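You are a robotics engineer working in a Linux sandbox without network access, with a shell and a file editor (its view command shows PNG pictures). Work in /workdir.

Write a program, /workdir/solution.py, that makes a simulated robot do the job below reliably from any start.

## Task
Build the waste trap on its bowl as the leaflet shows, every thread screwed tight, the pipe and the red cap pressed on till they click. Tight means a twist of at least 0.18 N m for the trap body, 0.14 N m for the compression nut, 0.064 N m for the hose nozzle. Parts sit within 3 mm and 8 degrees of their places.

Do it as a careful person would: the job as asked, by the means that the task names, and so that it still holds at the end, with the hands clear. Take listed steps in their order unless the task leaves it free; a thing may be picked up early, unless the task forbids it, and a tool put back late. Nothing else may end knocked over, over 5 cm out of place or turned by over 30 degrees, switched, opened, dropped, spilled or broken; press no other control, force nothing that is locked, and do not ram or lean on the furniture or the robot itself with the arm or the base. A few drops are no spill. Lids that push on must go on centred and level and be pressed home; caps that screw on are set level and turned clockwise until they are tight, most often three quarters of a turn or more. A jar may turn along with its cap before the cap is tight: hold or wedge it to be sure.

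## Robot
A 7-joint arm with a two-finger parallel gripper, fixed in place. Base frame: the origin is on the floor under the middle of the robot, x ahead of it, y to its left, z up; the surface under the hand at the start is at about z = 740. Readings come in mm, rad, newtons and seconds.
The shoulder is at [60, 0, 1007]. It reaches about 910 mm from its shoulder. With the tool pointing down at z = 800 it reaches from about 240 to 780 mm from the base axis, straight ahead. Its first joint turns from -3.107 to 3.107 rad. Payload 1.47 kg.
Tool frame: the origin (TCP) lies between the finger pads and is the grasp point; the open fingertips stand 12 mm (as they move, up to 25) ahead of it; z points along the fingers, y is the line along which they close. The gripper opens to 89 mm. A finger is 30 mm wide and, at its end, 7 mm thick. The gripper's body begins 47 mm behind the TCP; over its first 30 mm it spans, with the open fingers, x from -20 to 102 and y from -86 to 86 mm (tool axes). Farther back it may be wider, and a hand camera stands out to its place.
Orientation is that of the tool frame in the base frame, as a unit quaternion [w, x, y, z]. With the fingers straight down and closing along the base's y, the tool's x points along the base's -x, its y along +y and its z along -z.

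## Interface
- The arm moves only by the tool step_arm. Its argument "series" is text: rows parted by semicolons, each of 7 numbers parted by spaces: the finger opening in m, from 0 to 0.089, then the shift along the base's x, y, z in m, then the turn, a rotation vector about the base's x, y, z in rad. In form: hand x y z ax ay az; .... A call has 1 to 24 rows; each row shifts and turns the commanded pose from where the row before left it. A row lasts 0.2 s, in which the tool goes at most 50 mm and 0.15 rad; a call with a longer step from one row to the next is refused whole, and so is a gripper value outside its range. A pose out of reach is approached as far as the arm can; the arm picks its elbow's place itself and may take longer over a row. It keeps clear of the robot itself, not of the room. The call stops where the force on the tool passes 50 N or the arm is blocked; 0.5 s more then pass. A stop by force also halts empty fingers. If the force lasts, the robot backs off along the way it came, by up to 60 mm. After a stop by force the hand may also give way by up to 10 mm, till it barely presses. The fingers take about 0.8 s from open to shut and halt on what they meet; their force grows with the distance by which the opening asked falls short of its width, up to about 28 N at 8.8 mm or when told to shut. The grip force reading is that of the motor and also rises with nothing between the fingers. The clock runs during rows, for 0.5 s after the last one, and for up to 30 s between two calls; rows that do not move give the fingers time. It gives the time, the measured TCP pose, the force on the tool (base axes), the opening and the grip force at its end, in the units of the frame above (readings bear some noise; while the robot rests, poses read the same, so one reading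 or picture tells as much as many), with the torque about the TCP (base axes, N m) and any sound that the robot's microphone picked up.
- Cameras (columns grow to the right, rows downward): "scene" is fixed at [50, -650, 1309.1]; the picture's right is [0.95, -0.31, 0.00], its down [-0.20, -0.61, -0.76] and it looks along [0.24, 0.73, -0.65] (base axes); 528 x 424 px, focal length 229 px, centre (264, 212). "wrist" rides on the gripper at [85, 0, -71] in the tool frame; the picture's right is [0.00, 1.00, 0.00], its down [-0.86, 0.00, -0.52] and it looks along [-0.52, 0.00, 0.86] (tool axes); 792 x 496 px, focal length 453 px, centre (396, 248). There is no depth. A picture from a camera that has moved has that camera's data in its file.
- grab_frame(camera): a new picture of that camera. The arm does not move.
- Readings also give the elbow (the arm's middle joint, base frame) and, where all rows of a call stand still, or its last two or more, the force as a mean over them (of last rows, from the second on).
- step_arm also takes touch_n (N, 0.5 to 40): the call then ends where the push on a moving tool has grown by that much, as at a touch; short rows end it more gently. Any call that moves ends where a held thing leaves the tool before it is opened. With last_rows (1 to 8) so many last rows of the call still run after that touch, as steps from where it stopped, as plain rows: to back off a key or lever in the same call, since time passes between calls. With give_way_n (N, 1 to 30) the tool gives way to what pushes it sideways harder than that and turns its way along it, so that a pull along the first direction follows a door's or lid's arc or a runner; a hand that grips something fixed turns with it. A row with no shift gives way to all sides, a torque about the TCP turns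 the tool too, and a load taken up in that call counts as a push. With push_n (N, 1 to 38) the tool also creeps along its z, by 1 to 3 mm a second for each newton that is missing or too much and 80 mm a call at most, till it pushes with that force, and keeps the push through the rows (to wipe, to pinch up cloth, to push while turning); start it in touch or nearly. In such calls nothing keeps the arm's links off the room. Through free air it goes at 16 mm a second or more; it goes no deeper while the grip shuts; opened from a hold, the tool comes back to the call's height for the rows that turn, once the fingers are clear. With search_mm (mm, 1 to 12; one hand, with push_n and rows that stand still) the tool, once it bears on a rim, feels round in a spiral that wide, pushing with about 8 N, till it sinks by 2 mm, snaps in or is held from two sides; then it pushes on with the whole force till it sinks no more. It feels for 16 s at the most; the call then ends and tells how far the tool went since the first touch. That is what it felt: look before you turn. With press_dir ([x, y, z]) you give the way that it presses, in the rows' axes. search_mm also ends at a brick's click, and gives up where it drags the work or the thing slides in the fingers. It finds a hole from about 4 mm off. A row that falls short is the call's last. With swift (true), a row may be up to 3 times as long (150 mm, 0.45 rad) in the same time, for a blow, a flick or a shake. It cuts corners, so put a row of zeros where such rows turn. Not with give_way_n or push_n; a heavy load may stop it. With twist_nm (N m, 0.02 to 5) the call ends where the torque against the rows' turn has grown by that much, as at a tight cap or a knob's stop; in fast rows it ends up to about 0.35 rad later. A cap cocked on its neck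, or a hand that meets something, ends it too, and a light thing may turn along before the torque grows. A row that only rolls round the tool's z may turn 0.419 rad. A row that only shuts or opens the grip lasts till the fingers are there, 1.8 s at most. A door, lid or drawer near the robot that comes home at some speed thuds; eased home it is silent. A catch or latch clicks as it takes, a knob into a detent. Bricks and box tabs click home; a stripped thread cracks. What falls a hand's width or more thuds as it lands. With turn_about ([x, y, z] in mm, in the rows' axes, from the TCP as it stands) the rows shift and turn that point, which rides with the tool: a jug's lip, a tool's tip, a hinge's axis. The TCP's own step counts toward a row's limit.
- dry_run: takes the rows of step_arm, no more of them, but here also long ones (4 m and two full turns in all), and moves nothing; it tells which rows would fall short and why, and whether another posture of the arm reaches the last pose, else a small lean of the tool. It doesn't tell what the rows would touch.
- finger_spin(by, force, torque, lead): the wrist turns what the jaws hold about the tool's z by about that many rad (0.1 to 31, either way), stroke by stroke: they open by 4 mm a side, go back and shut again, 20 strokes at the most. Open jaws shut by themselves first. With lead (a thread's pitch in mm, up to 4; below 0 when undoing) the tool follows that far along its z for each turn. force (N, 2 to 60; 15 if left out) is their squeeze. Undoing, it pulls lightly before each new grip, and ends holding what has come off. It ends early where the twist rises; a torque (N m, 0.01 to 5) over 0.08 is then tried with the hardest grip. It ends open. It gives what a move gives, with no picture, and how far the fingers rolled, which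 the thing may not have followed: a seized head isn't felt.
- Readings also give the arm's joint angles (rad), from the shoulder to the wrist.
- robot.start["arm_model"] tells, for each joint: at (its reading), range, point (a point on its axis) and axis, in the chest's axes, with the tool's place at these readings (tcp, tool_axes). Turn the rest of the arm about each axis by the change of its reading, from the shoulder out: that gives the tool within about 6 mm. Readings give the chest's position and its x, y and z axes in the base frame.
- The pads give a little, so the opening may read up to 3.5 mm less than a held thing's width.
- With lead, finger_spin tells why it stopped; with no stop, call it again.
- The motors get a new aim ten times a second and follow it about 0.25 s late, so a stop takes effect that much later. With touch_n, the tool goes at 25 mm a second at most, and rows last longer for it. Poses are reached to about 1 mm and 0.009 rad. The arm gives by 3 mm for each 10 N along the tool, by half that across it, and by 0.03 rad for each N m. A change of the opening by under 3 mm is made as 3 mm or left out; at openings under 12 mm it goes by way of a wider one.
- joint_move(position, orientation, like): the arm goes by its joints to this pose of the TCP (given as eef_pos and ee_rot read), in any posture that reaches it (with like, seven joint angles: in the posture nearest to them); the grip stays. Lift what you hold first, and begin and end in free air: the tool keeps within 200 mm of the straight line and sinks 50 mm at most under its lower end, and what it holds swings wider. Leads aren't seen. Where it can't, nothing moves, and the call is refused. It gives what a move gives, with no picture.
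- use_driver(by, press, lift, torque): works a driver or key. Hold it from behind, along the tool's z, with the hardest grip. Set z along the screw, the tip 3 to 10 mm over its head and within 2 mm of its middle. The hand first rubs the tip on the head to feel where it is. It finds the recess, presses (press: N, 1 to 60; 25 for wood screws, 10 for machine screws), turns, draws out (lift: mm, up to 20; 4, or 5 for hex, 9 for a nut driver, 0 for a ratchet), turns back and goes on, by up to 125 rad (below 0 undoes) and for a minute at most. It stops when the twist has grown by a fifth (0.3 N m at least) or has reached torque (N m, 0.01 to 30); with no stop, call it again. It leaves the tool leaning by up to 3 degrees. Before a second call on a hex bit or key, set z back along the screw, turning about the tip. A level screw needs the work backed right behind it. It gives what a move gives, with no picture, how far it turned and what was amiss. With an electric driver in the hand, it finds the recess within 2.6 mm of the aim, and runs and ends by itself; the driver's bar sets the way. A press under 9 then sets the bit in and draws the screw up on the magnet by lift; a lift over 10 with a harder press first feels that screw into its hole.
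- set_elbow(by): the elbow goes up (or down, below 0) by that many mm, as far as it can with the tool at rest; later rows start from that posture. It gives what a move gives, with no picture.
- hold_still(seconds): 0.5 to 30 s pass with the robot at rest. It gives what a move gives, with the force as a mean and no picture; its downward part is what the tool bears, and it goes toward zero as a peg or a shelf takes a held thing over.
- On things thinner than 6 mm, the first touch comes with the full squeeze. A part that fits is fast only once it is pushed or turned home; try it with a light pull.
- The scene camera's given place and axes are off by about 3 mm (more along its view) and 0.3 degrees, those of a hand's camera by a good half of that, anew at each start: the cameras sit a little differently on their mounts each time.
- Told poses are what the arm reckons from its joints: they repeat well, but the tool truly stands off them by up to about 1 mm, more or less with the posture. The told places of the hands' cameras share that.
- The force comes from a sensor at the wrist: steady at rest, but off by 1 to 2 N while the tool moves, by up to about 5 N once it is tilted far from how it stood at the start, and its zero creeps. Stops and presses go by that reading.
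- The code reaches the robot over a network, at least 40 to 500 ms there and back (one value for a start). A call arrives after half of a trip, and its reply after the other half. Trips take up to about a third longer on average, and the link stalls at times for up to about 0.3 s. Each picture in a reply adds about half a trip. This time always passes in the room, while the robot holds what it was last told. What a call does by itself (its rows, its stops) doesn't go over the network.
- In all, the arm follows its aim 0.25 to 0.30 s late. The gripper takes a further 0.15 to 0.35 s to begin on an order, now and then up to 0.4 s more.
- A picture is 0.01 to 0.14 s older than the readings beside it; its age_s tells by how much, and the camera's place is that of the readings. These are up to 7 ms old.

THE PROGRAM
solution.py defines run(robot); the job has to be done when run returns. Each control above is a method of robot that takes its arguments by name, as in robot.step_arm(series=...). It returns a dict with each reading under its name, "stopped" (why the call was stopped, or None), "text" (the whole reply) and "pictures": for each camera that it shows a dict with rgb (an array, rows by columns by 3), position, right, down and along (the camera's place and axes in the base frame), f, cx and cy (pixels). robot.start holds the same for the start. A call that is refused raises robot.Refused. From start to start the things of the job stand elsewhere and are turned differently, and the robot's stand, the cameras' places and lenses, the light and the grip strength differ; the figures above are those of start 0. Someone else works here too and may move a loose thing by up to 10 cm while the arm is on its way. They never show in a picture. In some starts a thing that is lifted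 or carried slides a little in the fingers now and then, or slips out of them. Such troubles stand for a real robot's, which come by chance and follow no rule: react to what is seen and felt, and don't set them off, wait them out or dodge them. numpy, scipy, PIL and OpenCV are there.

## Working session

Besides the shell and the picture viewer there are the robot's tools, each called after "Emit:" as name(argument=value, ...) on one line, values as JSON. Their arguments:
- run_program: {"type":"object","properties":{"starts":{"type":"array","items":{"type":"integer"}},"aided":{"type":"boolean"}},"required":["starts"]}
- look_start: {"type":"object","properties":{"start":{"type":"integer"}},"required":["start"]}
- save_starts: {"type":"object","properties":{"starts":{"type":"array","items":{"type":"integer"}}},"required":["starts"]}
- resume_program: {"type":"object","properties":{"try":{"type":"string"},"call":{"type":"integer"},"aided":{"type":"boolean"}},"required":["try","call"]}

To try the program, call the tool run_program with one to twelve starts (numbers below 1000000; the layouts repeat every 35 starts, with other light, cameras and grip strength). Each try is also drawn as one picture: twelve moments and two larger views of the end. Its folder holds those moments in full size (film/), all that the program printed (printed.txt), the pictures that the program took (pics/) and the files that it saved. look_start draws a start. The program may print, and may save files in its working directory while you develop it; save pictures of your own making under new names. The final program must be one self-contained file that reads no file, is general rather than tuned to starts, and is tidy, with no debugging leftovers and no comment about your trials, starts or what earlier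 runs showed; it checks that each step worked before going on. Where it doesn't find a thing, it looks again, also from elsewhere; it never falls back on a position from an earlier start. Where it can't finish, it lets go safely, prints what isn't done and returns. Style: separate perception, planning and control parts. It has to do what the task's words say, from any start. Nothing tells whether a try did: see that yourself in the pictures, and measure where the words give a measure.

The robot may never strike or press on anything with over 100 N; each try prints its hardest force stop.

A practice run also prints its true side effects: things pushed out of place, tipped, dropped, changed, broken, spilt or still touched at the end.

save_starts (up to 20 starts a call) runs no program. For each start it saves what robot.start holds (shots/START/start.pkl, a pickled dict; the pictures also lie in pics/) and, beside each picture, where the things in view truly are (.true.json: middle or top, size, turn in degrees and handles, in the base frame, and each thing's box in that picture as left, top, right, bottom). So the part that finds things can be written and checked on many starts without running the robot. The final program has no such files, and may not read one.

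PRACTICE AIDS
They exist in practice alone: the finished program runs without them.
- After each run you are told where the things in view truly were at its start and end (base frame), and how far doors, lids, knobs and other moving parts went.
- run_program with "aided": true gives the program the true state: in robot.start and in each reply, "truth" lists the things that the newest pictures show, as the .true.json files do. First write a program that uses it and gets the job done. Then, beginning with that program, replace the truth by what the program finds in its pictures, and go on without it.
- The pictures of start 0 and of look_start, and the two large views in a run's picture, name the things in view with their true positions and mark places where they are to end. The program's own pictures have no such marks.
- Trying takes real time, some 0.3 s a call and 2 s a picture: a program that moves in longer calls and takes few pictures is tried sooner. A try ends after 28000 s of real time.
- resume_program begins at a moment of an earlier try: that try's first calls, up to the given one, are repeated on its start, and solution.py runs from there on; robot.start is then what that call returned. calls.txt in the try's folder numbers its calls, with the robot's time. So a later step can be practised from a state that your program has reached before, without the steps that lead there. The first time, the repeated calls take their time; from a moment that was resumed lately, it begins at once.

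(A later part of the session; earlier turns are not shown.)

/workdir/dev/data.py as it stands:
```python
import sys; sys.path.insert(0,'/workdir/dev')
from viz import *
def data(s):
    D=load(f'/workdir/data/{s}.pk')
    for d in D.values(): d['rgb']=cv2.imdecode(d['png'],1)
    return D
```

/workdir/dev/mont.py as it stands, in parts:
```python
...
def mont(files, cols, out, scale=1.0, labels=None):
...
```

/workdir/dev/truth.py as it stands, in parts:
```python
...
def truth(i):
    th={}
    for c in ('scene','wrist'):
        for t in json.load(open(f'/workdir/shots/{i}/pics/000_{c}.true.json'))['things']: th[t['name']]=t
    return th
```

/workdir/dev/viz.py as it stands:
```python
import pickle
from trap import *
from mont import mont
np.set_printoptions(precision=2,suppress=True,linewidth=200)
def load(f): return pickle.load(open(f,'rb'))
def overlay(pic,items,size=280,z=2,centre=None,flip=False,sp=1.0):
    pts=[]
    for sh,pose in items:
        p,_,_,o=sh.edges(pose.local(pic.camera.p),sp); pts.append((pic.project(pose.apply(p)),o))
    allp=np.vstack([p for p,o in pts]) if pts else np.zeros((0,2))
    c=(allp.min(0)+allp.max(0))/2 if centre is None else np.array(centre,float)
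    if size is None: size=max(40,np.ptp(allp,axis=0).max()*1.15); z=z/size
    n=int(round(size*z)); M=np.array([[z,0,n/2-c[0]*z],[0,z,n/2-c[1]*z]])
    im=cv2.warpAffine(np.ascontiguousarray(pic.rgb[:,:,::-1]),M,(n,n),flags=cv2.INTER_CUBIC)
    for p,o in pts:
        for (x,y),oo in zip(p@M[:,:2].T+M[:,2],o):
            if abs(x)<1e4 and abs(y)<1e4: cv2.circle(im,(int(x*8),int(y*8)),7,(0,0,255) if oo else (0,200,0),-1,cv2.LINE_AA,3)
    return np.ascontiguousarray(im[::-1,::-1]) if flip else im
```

```bash
cd /workdir; ls shots | tr '\n' ' '; ls shots/0 shots/0/pics; cat dev/truth.py dev/mont.py dev/sh.py dev/lg.sh; python3 -c "
import sys; sys.path.insert(0,'dev')
from truth import truth
import json
t=truth(0)
for k,v in t.items(): print(k,{a:b for a,b in v.items() if a not in ('name','box')})
import pickle
s=pickle.load(open('shots/0/start.pkl','rb')); print(s.keys()); print(s['arm_model']); print(s['text'])
"
```

```text
0 1 10 11 12 13 14 15 16 17 18 19 2 20 21 22 23 24 25 26 27 28 29 3 30 31 32 33 34 4 5 6 7 8 9 shots/0:
pics
start.pkl

shots/0/pics:
000_scene.json
000_scene.png
000_scene.true.json
000_wrist.json
000_wrist.png
000_wrist.true.json
import json,pickle
def truth(i):
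    th={}
    for c in ('scene','wrist'):
        for t in json.load(open(f'/workdir/shots/{i}/pics/000_{c}.true.json'))['things']: th[t['name']]=t
    return th
import sys, cv2, numpy as np
def mont(files, cols, out, scale=1.0, labels=None):
    ims=[cv2.imread(f) if isinstance(f,str) else f for f in files]
    ims=[cv2.resize(i,None,fx=scale,fy=scale,interpolation=cv2.INTER_AREA if scale<1 else cv2.INTER_CUBIC) for i in ims]
    h=max(i.shape[0] for i in ims); w=max(i.shape[1] for i in ims)
    rows=(len(ims)+cols-1)//cols
    M=np.zeros((rows*h,cols*w,3),np.uint8)
    for k,i in enumerate(ims):
        r,c=divmod(k,cols); M[r*h:r*h+i.shape[0],c*w:c*w+i.shape[1]]=i
        if labels is not None: cv2.putText(M,str(labels[k]),(c*w+3,r*h+16),0,0.55,(0,255,255),2)
    cv2.imwrite(out,M)
if __name__=='__main__':
    out,cols,scale=sys.argv[1],int(sys.argv[2]),float(sys.argv[3])
    fs=sys.argv[4:]
    mont(fs,cols,out,scale,[f.split('/')[-1][:-4] for f in fs])
import sys,os; sys.path.insert(0,'/workdir/dev')
from viz import *
ims=[]
for f in sys.argv[3:]:
    f='/workdir/runs/'+f.replace('+',' ')+'.pkl'
    ims.append(np.ascontiguousarray(load(f)['rgb'][0:496,148:644,::-1]) if os.path.exists(f) else np.zeros((496,496,3),np.uint8))
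mont(ims,int(sys.argv[1]),'/workdir/out/a.png',float(sys.argv[2]))
grep == $1/log.txt | sed "s/; the commanded pose is now the measured one//; s/the force on the tool changed by as much as was asked/touch/; s/; the commanded pose now lies on the row's line, as far along as the tool got//" | cut -c1-${2:-230}
trap bowl stand {'centre': [456.0, 130.0, 770.0], 'size': [140.0, 140.0, 61.0], 'yaw': -100.0, 'tilt': 0, 'foot_top_z': [740.0, 801.0]}
flat washer {'centre': [368.0, -193.0, 768.0], 'size': [46.0, 46.0, 4.0], 'yaw': -92.0, 'tilt': 0, 'foot_top_z': [766.0, 770.0]}
trap body {'centre': [534.0, 259.0, 767.0], 'size': [60.0, 86.0, 70.0], 'yaw': 110.0, 'tilt': 95, 'foot_top_z': [729.0, 804.0]}
compression nut {'centre': [612.0, 507.0, 761.0], 'size': [57.0, 57.0, 18.0], 'yaw': 163.0, 'tilt': 0, 'foot_top_z': [752.0, 770.0]}
inlet pipe {'centre': [505.0, -147.0, 797.0], 'size': [104.0, 55.0, 90.0], 'yaw': -92.0, 'tilt': 3, 'foot_top_z': [749.0, 844.0]}
hose nozzle {'centre': [437.0, -243.0, 769.0], 'size': [29.0, 29.0, 34.0], 'yaw': -80.0, 'tilt': 0, 'foot_top_z': [752.0, 786.0]}
blanking cap {'centre': [400.0, -81.0, 758.0], 'size': [24.0, 24.0, 13.0], 'yaw': -11.0, 'tilt': 0, 'foot_top_z': [752.0, 765.0]}
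inlet parts board {'centre': [441.0, -136.0, 759.0], 'size': [230.0, 280.0, 38.0], 'yaw': -92.0, 'tilt': 0, 'foot_top_z': [740.0, 778.0]}
dict_keys(['stopped', 'text', 't', 'eef_pos', 'ee_rot', 'force', 'wrist_torque', 'grip_width', 'finger_force', 'joint angles', 'elbow', 'chest position', 'chest axes', 'pictures', 'arm_model'])
{'at': [-0.69429, -0.33057, 0.111, 2.11202, 0.03665, 1.35839, 2.54486], 'range': [[-3.05433, 3.05433], [-2.02458, 2.05949], [-3.05433, 3.05433], [-0.05236, 3.15905], [-3.05433, 3.05433], [-1.65806, 3.10669], [-3.05433, 3.05433]], 'point': [[60.0, 0.0, 0.0], [60.0, 0.0, 0.0], [-13.1, 60.9, 277.1], [28.6, 33.7, 294.1], [320.6, -161.3, 297.6], [320.6, -161.3, 297.6], [383.4, -204.0, 200.6]], 'axis': [[0.0, 0.0, 1.0], [0.6398, 0.7685, 0.0], [-0.2494, 0.2077, 0.9459], [0.5554, 0.8308, -0.036], [0.8085, -0.5495, -0.2108], [0.5621, 0.8271, -0.0001], [-0.0001, -0.0001, -1.0]], 'slides': [False, False, False, False, False, False, False], 'tcp': [383.4, -204.0, 50.8], 'tool_axes': [[-1.0, 0.0002, 0.0001], [0.0002, 1.0, -0.0001], [-0.0001, -0.0001, -1.0]]}
t: 0.0
eef_pos: [383.3, -204.0, 1057.8]
ee_rot: [0.0, 0.0, 1.0, 0.0]
force: [0.0, 0.0, 0.0]
wrist_torque: [0.0, 0.0, 0.0]
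grip_width: 88.7
finger_force: 0.0
joint angles: [-0.695, -0.33, 0.112, 2.112, 0.037, 1.358, 2.545]
elbow: [29.0, 34.0, 1300.9]
chest position: [0.0, 0.2, 1007.0]
chest axes: [[1.0, 0.0, 0.0], [0.0, 1.0, 0.0], [0.0, 0.0, 1.0]]
```

View /workdir/start0/pics/000_scene.png

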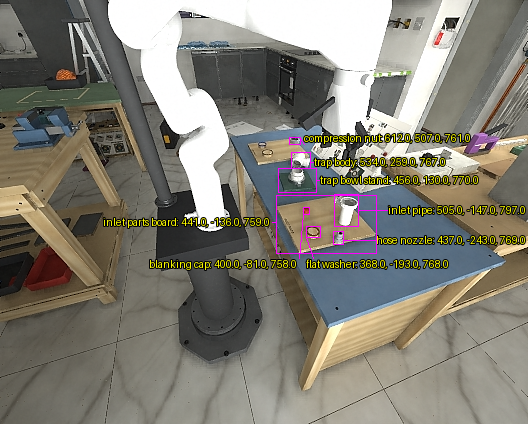

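```bash
cd /workdir; cat > /tmp/v.py <<'E'
import sys; sys.path.insert(0,'/workdir/dev')
from data import *
ims=[]
for s,k in ((19,'s1'),(19,'s3'),(27,'s4'),(16,'s5')):
    D=data(s); ims.append(np.ascontiguousarray(D[k]['rgb'][::-1,::-1,::-1]))
mont(ims,2,'out/a.png',1.0)
E
python3 /tmp/v.py; python3 - <<'E'
import sys; sys.path.insert(0,'/workdir/dev')
from truth import truth
import numpy as np
N=['trap body','compression nut','inlet pipe','hose nozzle','blanking cap','trap bowl stand']
for i in range(35):
    t=truth(i); o=f'{i:2d} '
    for n in N:
        if n in t:
            c=t[n]['centre']; o+=f"| {np.hypot(c[0]-60,c[1]):3.0f} {np.degrees(np.arctan2(c[1],c[0]-60)):3.0f} z{c[2]:3.0f} t{t[n]['tilt']:3.0f} "
        else: o+='|        -          '
    print(o)
E
```

```text
 0 | 540  29 z767 t 95 | 750  43 z761 t  0 | 469 -18 z797 t  3 | 449 -33 z769 t  0 | 350 -13 z758 t  0 | 417  18 z770 t  0 
 1 | 682  71 z787 t  0 | 757  77 z761 t  0 | 706  18 z764 t 90 | 588  23 z769 t  0 | 649  31 z758 t  0 | 532  50 z770 t  0 
 2 | 708  71 z787 t  0 | 764  79 z761 t  0 | 636  24 z784 t 40 | 530  27 z769 t  0 | 730  38 z746 t180 | 618  58 z770 t  0 
 3 | 715  70 z787 t  0 | 791  79 z761 t  0 | 634  34 z771 t 84 | 703  17 z752 t105 | 508  22 z758 t  0 | 569  56 z770 t  0 
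 4 | 722  76 z787 t  0 | 747  93 z758 t 19 | 585  36 z771 t 84 | 555  23 z769 t  0 | 369  41 z758 t  0 | 447  62 z770 t  0 
 5 | 677  58 z787 t  0 | 793  67 z761 t  0 | 798  12 z764 t 84 | 692  13 z769 t  0 | 491  21 z746 t180 | 590  42 z770 t  0 
 6 | 797  73 z787 t  0 | 691  64 z759 t 21 | 664  21 z771 t 84 | 698  12 z769 t  0 |        -          | 607  43 z770 t  0 
 7 | 593  68 z787 t  0 | 637  85 z761 t  0 | 513  17 z771 t 84 | 451  17 z769 t  0 | 361  19 z758 t  0 | 462  49 z770 t  0 
 8 | 659  69 z787 t  0 | 669  85 z761 t  0 | 564  21 z797 t  3 | 555   9 z769 t  0 | 590  33 z758 t  0 | 463  50 z770 t  0 
 9 | 585  78 z787 t  0 | 662  87 z760 t 24 | 619  13 z764 t 84 | 525   4 z757 t  0 | 618  30 z758 t  0 | 399  57 z770 t  0 
10 | 660  34 z787 t  0 | 733  40 z758 t 20 | 531 -35 z771 t 85 | 540 -24 z769 t  0 | 536 -12 z758 t  0 | 433  13 z770 t  0 
11 | 705  93 z767 t 95 | 663  79 z761 t  0 | 663  22 z797 t  3 | 592  19 z769 t  0 | 541  27 z758 t  0 | 499  49 z770 t  0 
12 | 650  76 z787 t  0 | 632  85 z761 t  0 | 584  24 z797 t  3 | 502  22 z769 t  0 | 535  35 z758 t  0 | 463  65 z770 t  0 
13 | 618  79 z787 t  0 | 768  86 z761 t  0 | 660  23 z765 t 96 | 488  31 z769 t  0 | 371  28 z758 t  0 | 503  56 z770 t  0 
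14 | 585  70 z787 t  0 | 667  87 z761 t  0 | 520  18 z797 t  3 | 447  18 z769 t  0 | 493  29 z758 t  0 | 406  54 z770 t  0 
15 | 745  71 z787 t  0 | 639  91 z758 t 19 | 581  25 z774 t 77 | 665  15 z769 t  0 | 517  23 z758 t  0 | 556  53 z770 t  0 
16 | 733  67 z784 t 15 | 815  85 z758 t 19 | 644  29 z797 t  3 | 658  19 z769 t  0 | 515  36 z758 t  0 | 471  57 z770 t  0 
17 | 635  38 z787 t  0 | 511  57 z760 t 25 | 546 -21 z797 t  3 | 563 -32 z769 t  0 | 412 -40 z758 t  0 | 459  14 z770 t  0 
18 | 602  73 z787 t  0 | 417  87 z759 t 23 | 669  12 z764 t 84 | 606  -3 z753 t104 | 508  18 z758 t  0 | 432  46 z770 t  0 
19 | 816  40 z787 t  0 | 594  49 z758 t 21 | 578 -14 z774 t 77 | 609 -31 z753 t104 | 520 -11 z759 t  0 | 459  18 z770 t  0 
20 | 539  66 z787 t  0 | 705  77 z761 t  0 | 603  18 z784 t 40 | 624   2 z752 t105 | 497  18 z758 t  0 | 470  50 z770 t  0 
21 | 570  66 z787 t  0 | 644  87 z761 t  0 | 548  16 z771 t 84 | 467  11 z769 t  0 | 410  28 z746 t180 | 406  50 z770 t  0 
22 | 603  71 z787 t  0 | 702  81 z761 t  0 | 532  21 z771 t 84 | 527   5 z769 t  0 | 451  29 z746 t180 | 435  48 z770 t  0 
23 | 733  71 z787 t  0 | 828  78 z761 t  0 | 649  20 z784 t 39 | 548  24 z769 t  0 | 712  38 z746 t180 | 545  52 z770 t  0 
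24 | 685  71 z787 t  0 | 624  95 z758 t 20 | 639  23 z771 t 85 | 620  31 z769 t  0 | 605  35 z758 t  0 | 477  57 z770 t  0 
25 | 678  85 z787 t  0 | 747  79 z761 t  0 | 626   7 z767 t 84 | 665  20 z769 t  0 | 528  26 z758 t  0 | 520  42 z770 t  0 
26 | 681  78 z787 t  0 | 806  77 z759 t 21 | 458  35 z771 t 84 | 624  22 z757 t  0 | 394  40 z746 t  0 | 523  65 z770 t  0 
27 | 649  61 z785 t 22 | 539  86 z760 t 25 | 695  13 z764 t 91 | 614  22 z769 t  0 | 492  33 z746 t180 | 526  47 z770 t  0 
28 | 865  67 z767 t 95 | 527  76 z758 t 19 | 736  14 z763 t 94 | 655  25 z769 t  0 | 682  38 z746 t180 | 598  52 z770 t  0 
29 | 529  65 z767 t 95 | 724  87 z758 t 20 | 584  18 z779 t 65 | 572   9 z757 t  0 | 459   9 z758 t  0 | 434  55 z770 t  0 
30 | 673  76 z787 t  0 | 806  75 z758 t 20 | 605  31 z771 t 84 | 599  16 z757 t  0 | 450  19 z758 t  0 | 556  61 z770 t  0 
31 | 582  70 z787 t  0 | 693  85 z758 t 20 | 582  22 z779 t 65 | 586  14 z769 t  0 | 356  22 z746 t180 | 483  55 z770 t  0 
32 | 681  61 z767 t 95 | 656  86 z761 t  0 | 667  19 z768 t 90 | 478  19 z769 t  0 | 583  31 z758 t  0 | 508  51 z770 t  0 
33 | 706  13 z787 t  0 | 749  31 z758 t 20 | 681 -22 z771 t 84 | 608 -35 z769 t  0 | 610 -43 z758 t  0 | 488  -2 z770 t  0 
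34 | 567  73 z787 t  0 | 615  87 z761 t  0 | 616  10 z768 t 94 | 471   9 z769 t  0 | 423   3 z758 t  0 | 434  47 z770 t  0 
```

View /workdir/out/a.png

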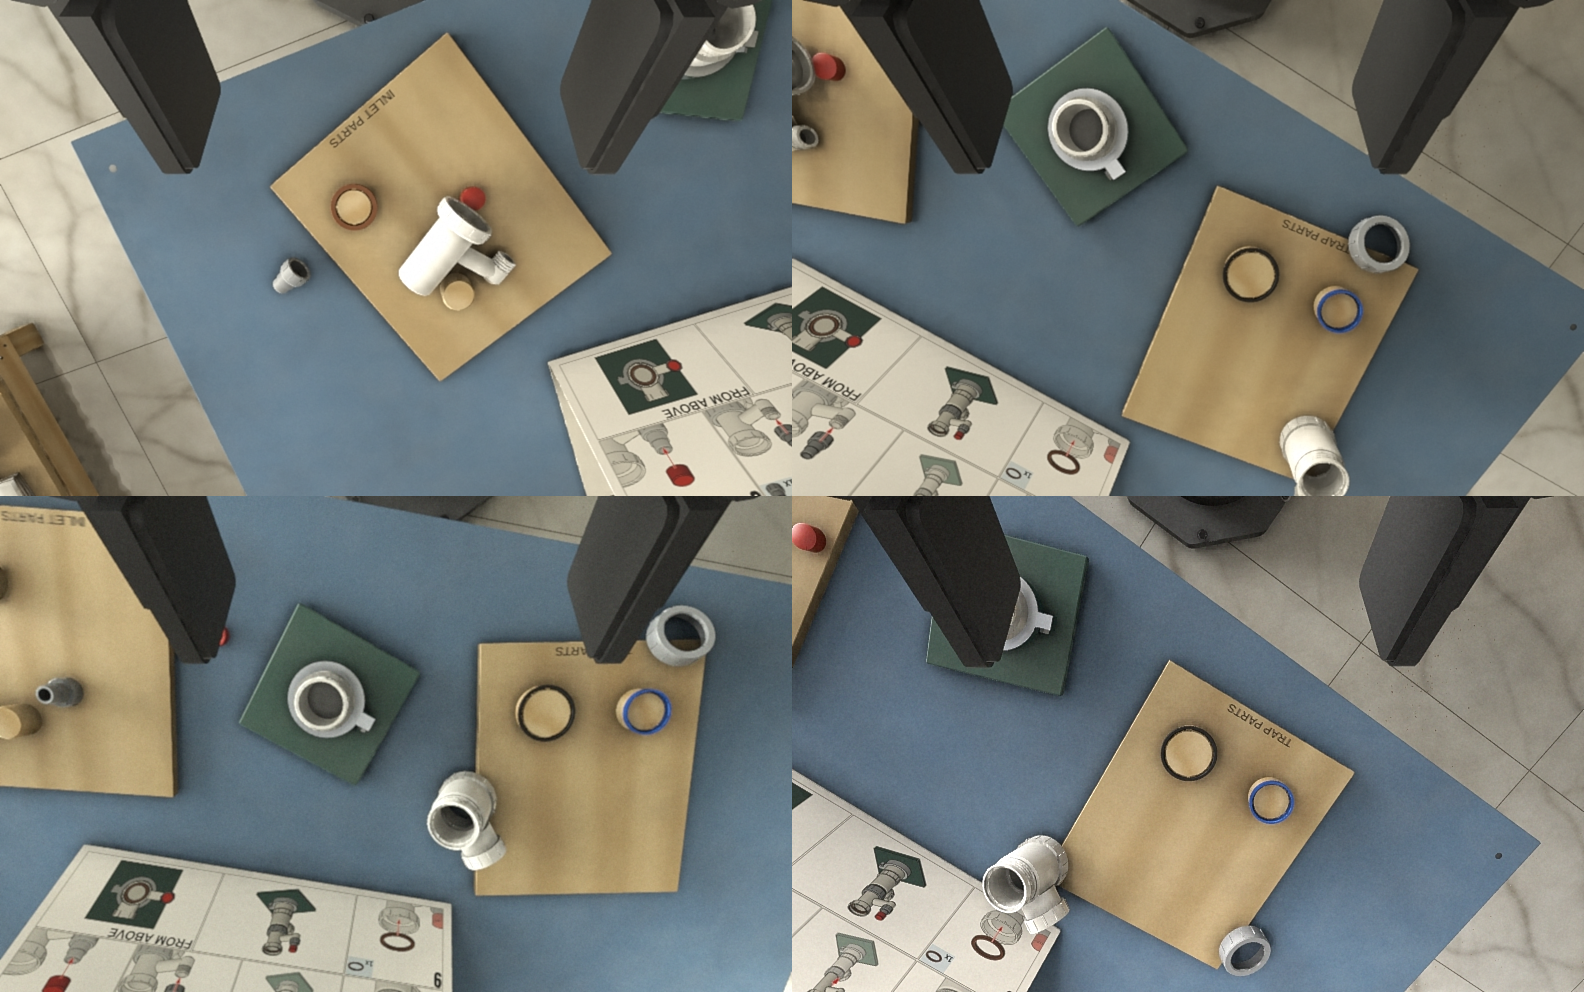

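```bash
cd /workdir; cat > /tmp/c.py <<'E'
import sys; sys.path.insert(0,'/workdir/dev')
from data import *
import os
S=[0,1,2,3,5,6,16,18,19,23,27,28]
D=data(16)
names={}
for k,d in D.items():
    for t in d['truth'] or []: names[t['name']]=t
for n,t in names.items(): print(n,t['centre'],t['size'],t['yaw'],t['tilt'])
# chroma histograms
ims=[]
for s in S:
    D=data(s); H=np.zeros((300,300))
    for k,d in D.items():
        if k[0]=='b' and len(k)==2: continue
        L=np.log(cv2.GaussianBlur(d['rgb'].astype(np.float32),(0,0),1)+12)[:340]
        a=(L[...,0]-L[...,1]).ravel(); b=(L[...,2]-L[...,1]).ravel()
        H+=np.histogram2d(-b,a,bins=300,range=[[-1.1,0.9],[-0.8,1.2]])[0]
    im=cv2.applyColorMap((np.log1p(H)/np.log1p(H.max())*255).astype(np.uint8),cv2.COLORMAP_INFERNO)
    for v in np.arange(-0.8,1.3,0.4):
        x=int((v+0.8)*150); im[::6,min(x,299)]=160; 
    for v in np.arange(-0.8,0.9,0.4):
        y=int((v+1.1)*150); im[min(y,299),::6]=160
    im[165,:]=100; im[:,120]=100
    ims.append(im)
mont(ims,4,'out/a.png',1.2,S)
E
python3 /tmp/c.py
```

```text
trap bowl stand [315.0, 396.0, 770.0] [140.0, 140.0, 61.0] 156.0 0
trap body [347.0, 674.0, 784.0] [60.0, 86.0, 70.0] 18.0 15
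compression nut [137.0, 811.0, 758.0] [57.0, 57.0, 18.0] 4.0 19
inlet pipe [625.0, 310.0, 797.0] [104.0, 55.0, 90.0] -41.0 3
hose nozzle [682.0, 214.0, 769.0] [29.0, 29.0, 34.0] 41.0 0
flat washer [575.0, 174.0, 768.0] [46.0, 46.0, 4.0] -41.0 0
blanking cap [478.0, 300.0, 758.0] [24.0, 24.0, 13.0] 80.0 0
inlet parts board [577.0, 267.0, 759.0] [230.0, 280.0, 38.0] -41.0 0
sealing ring [160.0, 567.0, 768.0] [58.0, 58.0, 4.0] -41.0 0
compression washer [84.0, 633.0, 769.0] [46.0, 46.0, 7.0] -41.0 0
trap parts board [168.0, 653.0, 754.0] [230.0, 280.0, 28.0] -41.0 0
trap leaflet [562.0, 675.0, 873.0] [420.0, 193.0, 265.0] -45.0 0
```

View /workdir/out/a.png

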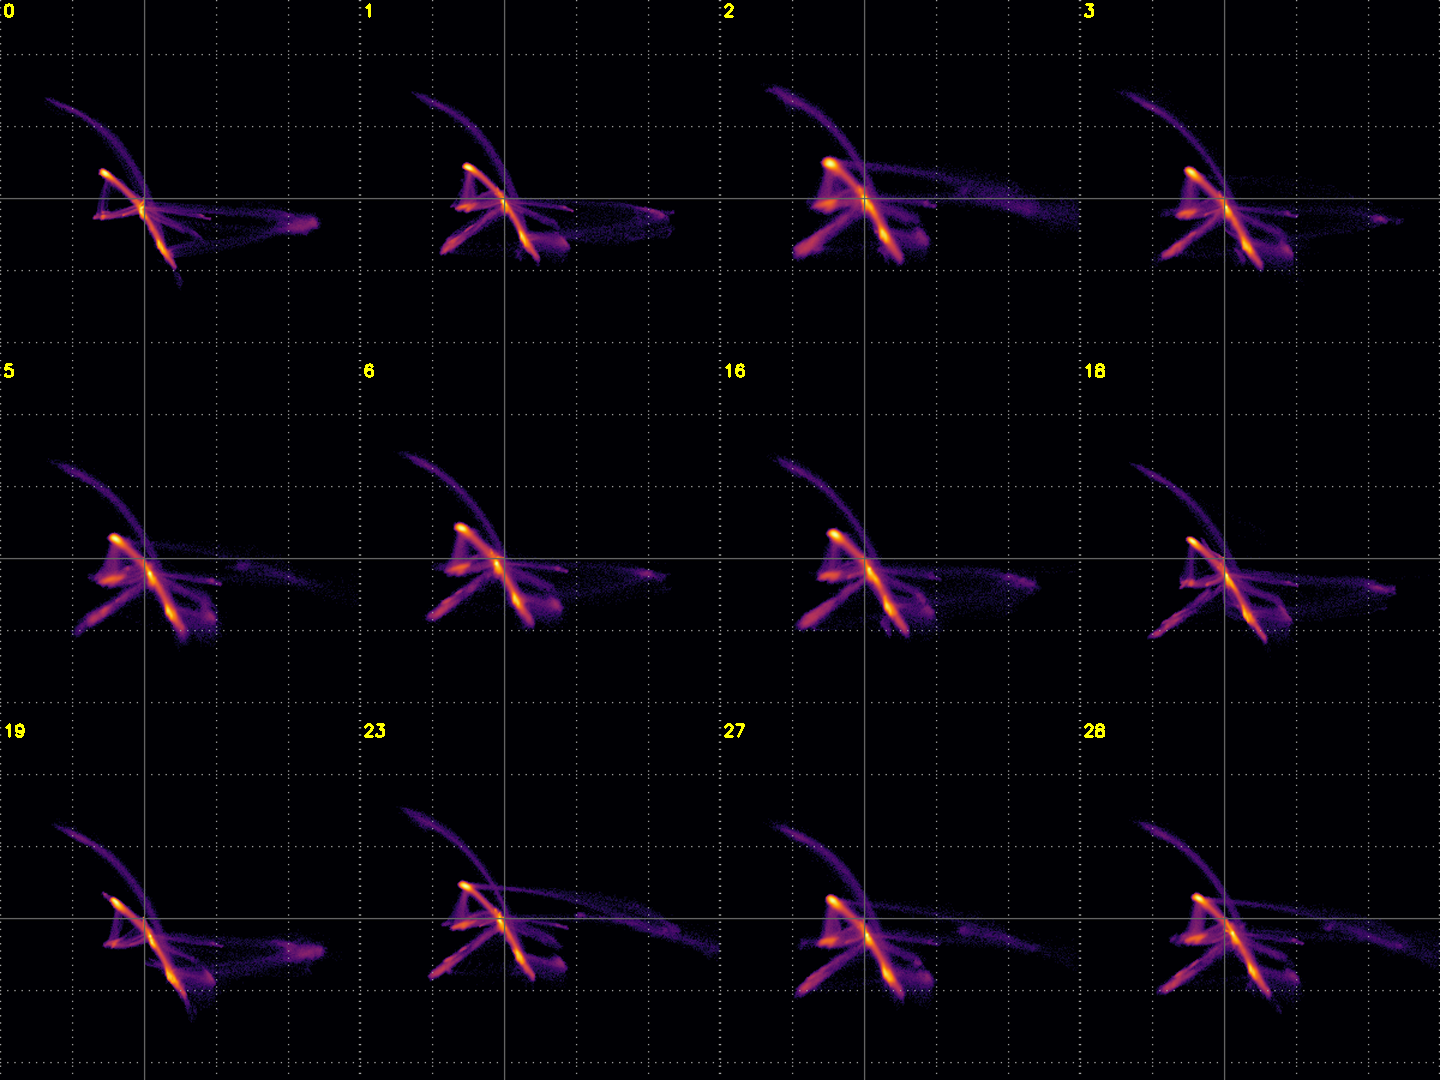

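```bash
cd /workdir; cat > /tmp/c.py <<'E'
import sys; sys.path.insert(0,'/workdir/dev')
from data import *
P={'table':(-.22,.17),'board':(.12,-.27),'grey':(0,-.04),'green':(-.17,-.08),'blue':(-.38,.45),'red':(.7,-.1),'brown':(.33,-.2)}
COL=np.array([(150,90,40),(80,160,200),(255,255,255),(0,130,0),(255,0,0),(0,0,255),(0,60,130),(0,0,0)],np.uint8)
def cls(rgb):
    L=np.log(cv2.GaussianBlur(rgb.astype(np.float32),(0,0),1)+12); c=L[...,[0,2]]-L[...,[1]]
    m=np.linalg.norm(c-P['table'],axis=-1)<0.12; cast=np.median(c[m],0)-P['table']; lum=np.median(L[...,1][m])
    k=np.linalg.norm((c-cast)[:,:,None]-np.array(list(P.values())),axis=-1).argmin(-1)
    k[(L[...,1]<lum-0.75)&np.isin(k,(0,1,2))]=7
    return COL[k],cast,lum
ims=[]
for s,k in ((19,'inlet pipe'),(3,'hose nozzle'),(16,'trap body'),(27,'sealing ring'),(23,'flat washer'),(2,'blanking cap'),(6,'compression nut'),(28,'trap body')):
    D=data(s); r=D[k]['rgb']; c,cast,lum=cls(r); print(s,k,cast,np.exp(lum)-12)
    ims+= [np.ascontiguousarray(r[60:420,200:590,::-1]),np.ascontiguousarray(c[60:420,200:590])]
mont(ims,4,'out/a.png',1.0)
E
python3 /tmp/c.py
```

```text
19 inlet pipe [ 0.06 -0.08] 130.33858
3 hose nozzle [ 0.03 -0.02] 122.96274
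16 trap body [ 0.06 -0.04] 110.40648
27 sealing ring [ 0.05 -0.08] 105.15918
23 flat washer [0.01 0.01] 117.2708
2 blanking cap [0.04 0.02] 98.271
6 compression nut [-0.01 -0.01] 131.56786
28 trap body [ 0.08 -0.06] 156.36977
```

View /workdir/out/a.png

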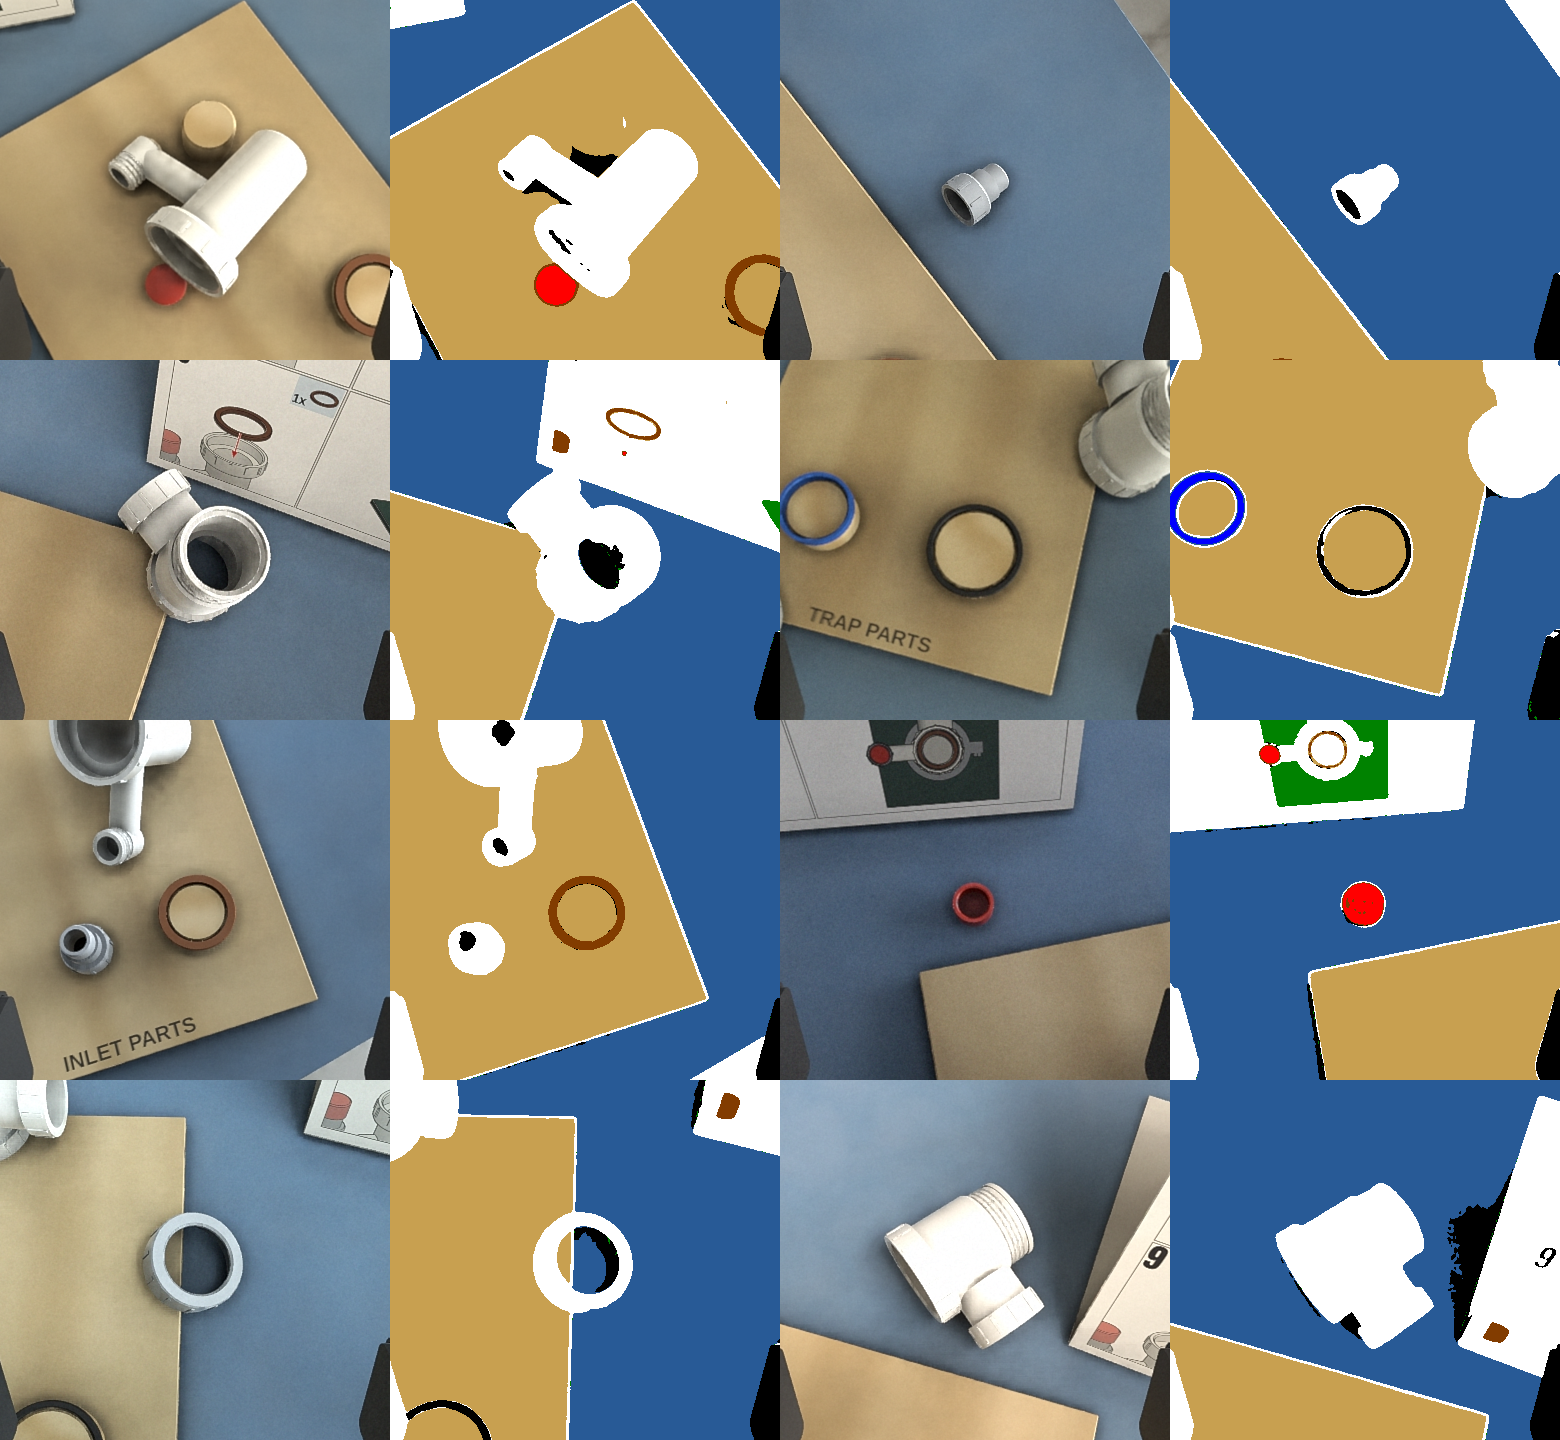

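```bash
cd /workdir; ls runs | tr '\n' ' ' | cut -c1-1500; echo; f=$(ls -d runs/022_* | head -1); cut -c1-210 $f/log.txt | head -60; python3 - <<'E'
import sys; sys.path.insert(0,'/workdir/dev')
from data import *
for s in [0,1,2,3,5,6,16,18,19,23,27,28]:
    D=data(s); names={}
    for k,d in D.items():
        for t in d['truth'] or []: names[t['name']]=t
    print(s,[(n[:6],int(np.hypot(names[n]['centre'][0]-60,names[n]['centre'][1])),names[n]['centre'][2]) for n in ('sealing ring','compression washer','flat washer','trap leaflet') if n in names])
E
```

```text
002_start1 004_start8 005_start8 006_start8 007_start0 007_start14 007_start18 008_start12 008_start14 009_start12 009_start14 009_start7 010_start12 010_start14 010_start7 011_start12 011_start14 011_start7 011_start8 012_start12 012_start14 012_start8 013_start12 013_start14 013_start8 014_start12 014_start14 014_start7 014_start8 015_start12 015_start14 015_start7 015_start8 016_start8 017_start14 018_start12 019_start14 020_start12 021_start12 022_start14 023_start14 024_start12 025_start0 025_start1 025_start16 025_start18 025_start19 025_start2 025_start23 025_start27 025_start28 025_start3 025_start5 025_start6 

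#1 by t=137.8 p=[300.7 327.2 929.6] dp=[-0.6  0.3  0. ] dR=[ 0.06 -0.1   0.  ] F=[0.2 0.2 0.2] T=[-0.03, 0.02, 0.01] w=73.5 ff=0.1 
#3 over t=141.9 p=[ 28.  521.9 817.7] dp=[-1.  -0.1 -0.3] dR=[ 0.16  0.   -0.16] F=[-0.3 -0.1  0.1] T=[0.0, -0.04, 0.01] w=59.5 ff=0.0 
    q [ 0.98  0.47  0.69  2.   -0.42  0.81  0.29] plan [ 1.63  0.37 -0.    2.01 -0.    0.76  0.  ]
== seen compression washer [ 28.66 521.42 766.65] -47.0 0.65 ([29.0, 522.0, 769.0], -47.0, 0, [766.0, 773.0])
#5 go t=143.4 p=[ 27.8 521.5 793.2] dp=[-0.86  0.08  0.52] dR=[ 0.16  0.   -0.16] F=[-0.1 -0.1  0.3] T=[0.01, -0.01, 0.01] w=59.5 ff=0.0 
#6 still t=144.3 p=[ 28.  521.4 793.3] dp=[-0.66 -0.02  0.62] dR=[ 0.16  0.   -0.16] F=[-0.03 -0.07  0.33] T=[0.02, -0.04, 0.01] w=59.5 ff=0.0 
#7 grip41 t=145.5 p=[ 28.3 521.4 792.6] dp=[-0.36 -0.02 -0.08] dR=[ 0.25 -0.07 -0.07] F=[ 0.7  -0.07  0.72] T=[0.02, -0.11, 0.01] w=41.9 ff=3.7 
== grip 41.9 [ 0.7  -0.07  0.72]
#8 by t=146.2 p=[ 27.5 520.7 800.6] dp=[ -1.16  -0.72 -22.08] dR=[ 0.16  0.   -0.07] F=[0.1 0.1 0. ] T=[-0.02, 0.01, 0.01] w=40.9 ff=0.0 ['stopped in row 1: the held thing left the tool; the commanded pose is n
== hold [-0.37  0.68 26.14] was [-0.11  0.32 25.95] tilt 1.2 0.17
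#10 over t=150.8 p=[299.6 326.2 906. ] dp=[-0.4  -0.1  -0.15] dR=[ 0.13 -0.07 -0.12] F=[-0.2 -0.1  0.2] T=[0.02, -0.03, 0.0] w=40.9 ff=0.0 
    q [ 0.5  -0.17  0.43  2.4   0.11  0.88 -0.08] plan [ 0.93 -0.15 -0.    2.39  0.01  0.88 -0.01]
== hold [-0.13  0.49 25.91] was [-0.37  0.68 26.14] tilt 0.1 0.1
== target [300.27 325.36 789.88] 163.0 0.58 [300.43 326.2  790.  ] 163.0
#12 go t=152.5 p=[300.  324.9 889.8] dp=[0.13 0.03 0.01] dR=[ 0.03 -0.11  0.15] F=[-0.2 -0.3  0. ] T=[0.04, -0.02, 0.01] w=40.9 ff=0.1 
#13 still t=153.3 p=[299.9 324.9 889.7] dp=[ 0.03  0.03 -0.09] dR=[ 0.03 -0.11  0.15] F=[-0.06 -0.04  0.22] T=[-0.05, 0.02, 0.02] w=40.9 ff=0.1 
#14 by t=155.2 p=[300.4 324.9 884.3] dp=[0.53 0.03 6.51] dR=[ 0.03 -0.11  0.15] F=[ 0.  -0.2  0.6] T=[0.02, 0.01, 0.01] w=40.9 ff=0.1 ["stopped in row 6: the force on the tool changed by as much as was asked; t
== down compression washer [ 0.58 -0.2  68.51] [ 0.  -0.2  0.6] ["stopped in row 6: the force on the tool changed by as much as was asked; the commanded pose now lies on the row's line, as far along as the tool
#16 grip57 t=156.7 p=[300.4 324.9 884.3] dp=[0. 0. 0.] dR=[0. 0. 0.] F=[ 0.08 -0.08  0.36] T=[0.02, -0.01, 0.01] w=56.7 ff=0.1 
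#17 by t=157.6 p=[300.2 324.8 924.4] dp=[-0.2 -0.1  0.1] dR=[ 0.05 -0.1  -0.16] F=[-0.5  0.1  0.1] T=[-0.03, -0.07, 0.0] w=56.7 ff=0.0 
== left compression washer ([28.0, 522.0, 769.0], -47.0, 0, [766.0, 773.0]) call 18
#19 over t=162.3 p=[ 95.7 664.4 814.4] dp=[-0.3 -0.6 -0.6] dR=[0.   0.16 0.02] F=[ 0.  -0.2  0.2] T=[0.03, 0.0, 0.01] w=70.7 ff=0.0 
    q [ 1.2   0.9   0.5   1.23 -0.43  1.11  0.21] plan [1.52 0.84 0.   1.24 0.   1.06 0.  ]
== seen compression nut [ 96.02 663.52 752.74] 159.0 0.52 ([96.0, 665.0, 761.0], 159.0, 0, [752.0, 770.0])
#21 go t=163.9 p=[ 95.9 663.3 777.3] dp=[-0.12 -0.22 -0.22] dR=[0.   0.16 0.02] F=[0.  0.1 0.1] T=[-0.02, 0.01, 0.02] w=70.7 ff=0.1 
#22 still t=164.8 p=[ 95.6 663.1 777.5] dp=[-0.42 -0.42 -0.02] dR=[0.   0.16 0.02] F=[-0.02 -0.06  0.21] T=[-0.02, -0.02, 0.01] w=70.7 ff=0.0 
#23 grip0 t=166.8 p=[ 95.6 663.1 777.6] dp=[-0.42 -0.42  0.08] dR=[0.   0.16 0.02] F=[-0.02 -0.09  0.25] T=[0.01, 0.0, 0.01] w=55.5 ff=28.0 
== grip 55.5 [-0.02 -0.09  0.25]
#24 by t=168.1 p=[ 95.6 663.1 807.6] dp=[-0.42 -0.42  0.08] dR=[0.   0.16 0.02] F=[-0.5 -0.4  0.1] T=[0.05, -0.07, 0.02] w=55.5 ff=27.7 
== hold [-0.   -0.55 25.71] was [ 0.45  0.47 24.86] tilt 0.6 0.48
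#26 over t=173.8 p=[299.8 326.6 908.2] dp=[-0.68 -0.55 -0.51] dR=[-0.04 -0.11 -0.3 ] F=[-0.1 -0.4 -0.3] T=[0.04, -0.01, 0.02] w=55.5 ff=27.4 
#27 over t=174.7 p=[299.8 326.9 908.5] dp=[-0.68 -0.25 -0.21] dR=[-0.04 -0.11 -0.3 ] F=[ 0.   -0.11  0.01] T=[0.01, 0.0, 0.01] w=55.5 ff=27.8 
    q [ 0.37 -0.15  0.56  2.36  0.1   0.93 -2.69] plan [ 0.94 -0.13 -0.    2.36  0.    0.93 -2.62]
== hold [ 1.58 -0.6  25.46] was [-0.   -0.55 25.71] tilt 1.7 0.3
== target [300.34 325.4  789.57] 163.9 0.55 [300.5  326.42 790.  ] 164.0
#29 go t=176.5 p=[300.7 326.2 891.4] dp=[-0.56 -0.3  -0.65] dR=[-0.06 -0.31  0.  ] F=[ 0.1 -0.4  0.4] T=[0.04, 0.03, 0.02] w=55.5 ff=27.7 
#30 still t=177.4 p=[300.8 326.5 891.6] dp=[-0.46  0.   -0.45] dR=[ 0.05 -0.29  0.  ] F=[ 0.1  -0.29  0.14] T=[0.05, 0.01, 0.01] w=55.5 ff=28.0 
#31 by t=179.5 p=[301.1 326.6 883.1] dp=[-0.16  0.1   7.05] dR=[ 0.05 -0.29 -0.11] F=[0.3 0.1 0.5] T=[0.03, 0.06, 0.01] w=55.5 ff=26.9 ["stopped in row 7: the force on the tool changed by as much as was asked; 
== down compression nut [ 0.11  0.3  68.04] [0.3 0.1 0.5] ["stopped in row 7: the force on the tool changed by as much as was asked; the commanded pose now lies on the row's line, as far along as the tool got"]
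#33 turn t=184.7 p=[301.  326.8 880.7] dp=[-0.1   0.2   0.23] dR=[0.06 0.03 0.16] F=[ 0.4 -0.1  0.1] T=[0.03, 0.04, -0.01] w=55.5 ff=27.6 
== turn 308.0 [301.  326.8 880.7] [ 0.4 -0.1  0.1] [0.03, 0.04, -0.01] [] ([301.0, 326.0, 864.0], -35.0, 0, [855.0, 873.0])
#35 grip65.6 t=186.2 p=[301.  326.9 880.6] dp=[-0.1   0.3   0.13] dR=[-0.48  0.22  0.16] F=[ 0.23 -0.28  0.26] T=[0.07, 0.04, 0.01] w=65.7 ff=0.1 
#36  t=189.7 p=[300.9 326.4 881.1] dp=[-0.2  -0.2   0.63] dR=[-0.15  0.3   0.03] F=[ 0.1 -0.4  0. ] T=[0.04, 0.02, 0.02] w=65.7 ff=0.0 
#37 grip0 t=191.7 p=[300.9 326.5 881.4] dp=[-0.2  -0.1   0.93] dR=[-0.15  0.3   0.03] F=[-0.02  0.07  0.11] T=[-0.02, 0.01, 0.01] w=56.7 ff=28.0 
#38 turn t=196.8 p=[300.8 326.5 878.5] dp=[-0.3  -0.1   0.65] dR=[-0.28  0.02  0.09] F=[-0.5 -0.3  0.4] T=[0.06, 0.02, -0.01] w=56.7 ff=27.7 
== turn 616.0 [300.8 326.5 878.5] [-0.5 -0.3  0.4] [0.06, 0.02, -0.01] [] ([301.0, 326.0, 862.0], 9.0, 0, [853.0, 871.0])
#40 grip65.6 t=198.2 p=[300.8 326.5 878.6] dp=[-0.3  -0.1   0.75] dR=[-0.35  0.11  0.09] F=[-0.29 -0.22  0.2 ] T=[-0.01, -0.05, 0.01] w=66.0 ff=0.1 
#41  t=201.5 p=[300.8 326.1 879.4] dp=[-0.3  -0.5   1.55] dR=[0.01 0.14 0.2 ] F=[ 0.  -0.3  0.1] T=[0.04, 0.01, 0.01] w=66.0 ff=0.0 
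#42 grip0 t=203.3 p=[300.8 326.6 879.7] dp=[-0.3   0.    1.85] dR=[0.01 0.14 0.19] F=[-0.59 -0.26  1.8 ] T=[0.04, 0.03, 0.01] w=56.7 ff=27.6 
#43 turn t=208.1 p=[300.9 326.5 876.9] dp=[-0.2  -0.1   1.56] dR=[-0.11  0.03  0.09] F=[0.4 0.3 0. ] T=[0.03, -0.01, 0.03] w=56.7 ff=27.2 
== turn 909.0 [300.9 326.5 876.9] [0.4 0.3 0. ] [0.03, -0.01, 0.03] [] ([301.0, 326.0, 859.0], 69.0, 0, [850.0, 868.0])
#45 grip65.6 t=209.6 p=[300.9 326.5 876.9] dp=[-0.2  -0.1   1.56] dR=[-0.11  0.03  0.09] F=[-0.06 -0.03  0.16] T=[0.01, -0.01, 0.01] w=66.0 ff=0.0 
#46  t=212.8 p=[300.3 326.6 876.9] dp=[-0.8   0.    1.56] dR=[-0.07  0.14  0.52] F=[ 0.2 -0.3 -0.1] T=[0.04, 0.04, 0.0] w=66.0 ff=0.1 
#47 grip0 t=214.8 p=[300.7 326.6 877.1] dp=[-0.4   0.    1.76] dR=[-0.08  0.26  0.41] F=[ 0.06 -0.19  0.27] T=[-0.01, -0.01, 0.0] w=56.7 ff=27.2 
#48 turn t=221.7 p=[299.7 326.1 874.2] dp=[-1.4  -0.5   1.37] dR=[-0.45  0.38  0.58] F=[-4.  -0.9 -0.1] T=[-0.04, -0.05, 0.32] w=56.1 ff=25.0 
== turn 1203.0 [299.7 326.1 874.2] [-4.  -0.9 -0.1] [-0.04, -0.05, 0.32] [] ([300.0, 327.0, 858.0], -101.0, 0, [849.0, 867.0])
#50 grip65.6 t=223.3 p=[299.9 326.2 874.3] dp=[-1.2  -0.4   1.47] dR=[-0.38  0.28  0.58] F=[-0.31 -0.23 -0.08] T=[0.01, 0.0, 0.0] w=65.1 ff=0.1 
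#51  t=226.8 p=[300.6 326.1 874.2] dp=[-0.5  -0.5   1.37] dR=[-0.09  0.07  0.39] F=[-0.2 -0.4  0.1] T=[0.05, -0.02, 0.0] w=65.1 ff=0.1 
#52 grip0 t=228.8 p=[300.2 327.3 874.8] dp=[-0.9   0.7   1.97] dR=[0.13 0.13 0.39] F=[-0.8   2.23  0.16] T=[0.04, 0.01, -0.04] w=56.1 ff=27.5 
#53 grip69 t=230.1 p=[300.7 325.7 874.9] dp=[-0.4  -0.9   2.07] dR=[0.13 0.13 0.39] F=[-0.39  0.99 -0.03] T=[0.0, -0.02, 0.0] w=69.1 ff=0.0 
0 [('sealin', 530, 768.0), ('compre', 611, 769.0), ('flat w', 363, 768.0), ('trap l', 729, 873.0)]
1 [('sealin', 553, 768.0), ('compre', 615, 769.0), ('flat w', 598, 768.0), ('trap l', 869, 873.0)]
2 [('sealin', 654, 768.0), ('compre', 713, 769.0), ('flat w', 549, 768.0), ('trap l', 884, 873.0)]
3 [('sealin', 612, 768.0), ('compre', 683, 769.0), ('flat w', 589, 768.0), ('trap l', 887, 873.0)]
5 [('sealin', 569, 768.0), ('compre', 628, 769.0), ('flat w', 662, 768.0), ('trap l', 877, 873.0)]
6 [('sealin', 588, 768.0), ('compre', 610, 769.0), ('flat w', 623, 768.0), ('trap l', 876, 873.0)]
16 [('sealin', 575, 768.0), ('compre', 633, 769.0), ('flat w', 543, 768.0), ('trap l', 841, 873.0)]
18 [('sealin', 477, 768.0), ('compre', 532, 769.0), ('flat w', 523, 768.0), ('trap l', 732, 873.0)]
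19 [('sealin', 595, 768.0), ('compre', 649, 769.0), ('flat w', 523, 768.0), ('trap l', 827, 873.0)]
23 [('sealin', 621, 768.0), ('compre', 703, 769.0), ('flat w', 564, 768.0), ('trap l', 890, 873.0)]
27 [('sealin', 556, 768.0), ('compre', 589, 769.0), ('flat w', 570, 768.0), ('trap l', 833, 873.0)]
28 [('sealin', 596, 768.0), ('compre', 637, 769.0), ('flat w', 572, 768.0), ('trap l', 884, 873.0)]
```

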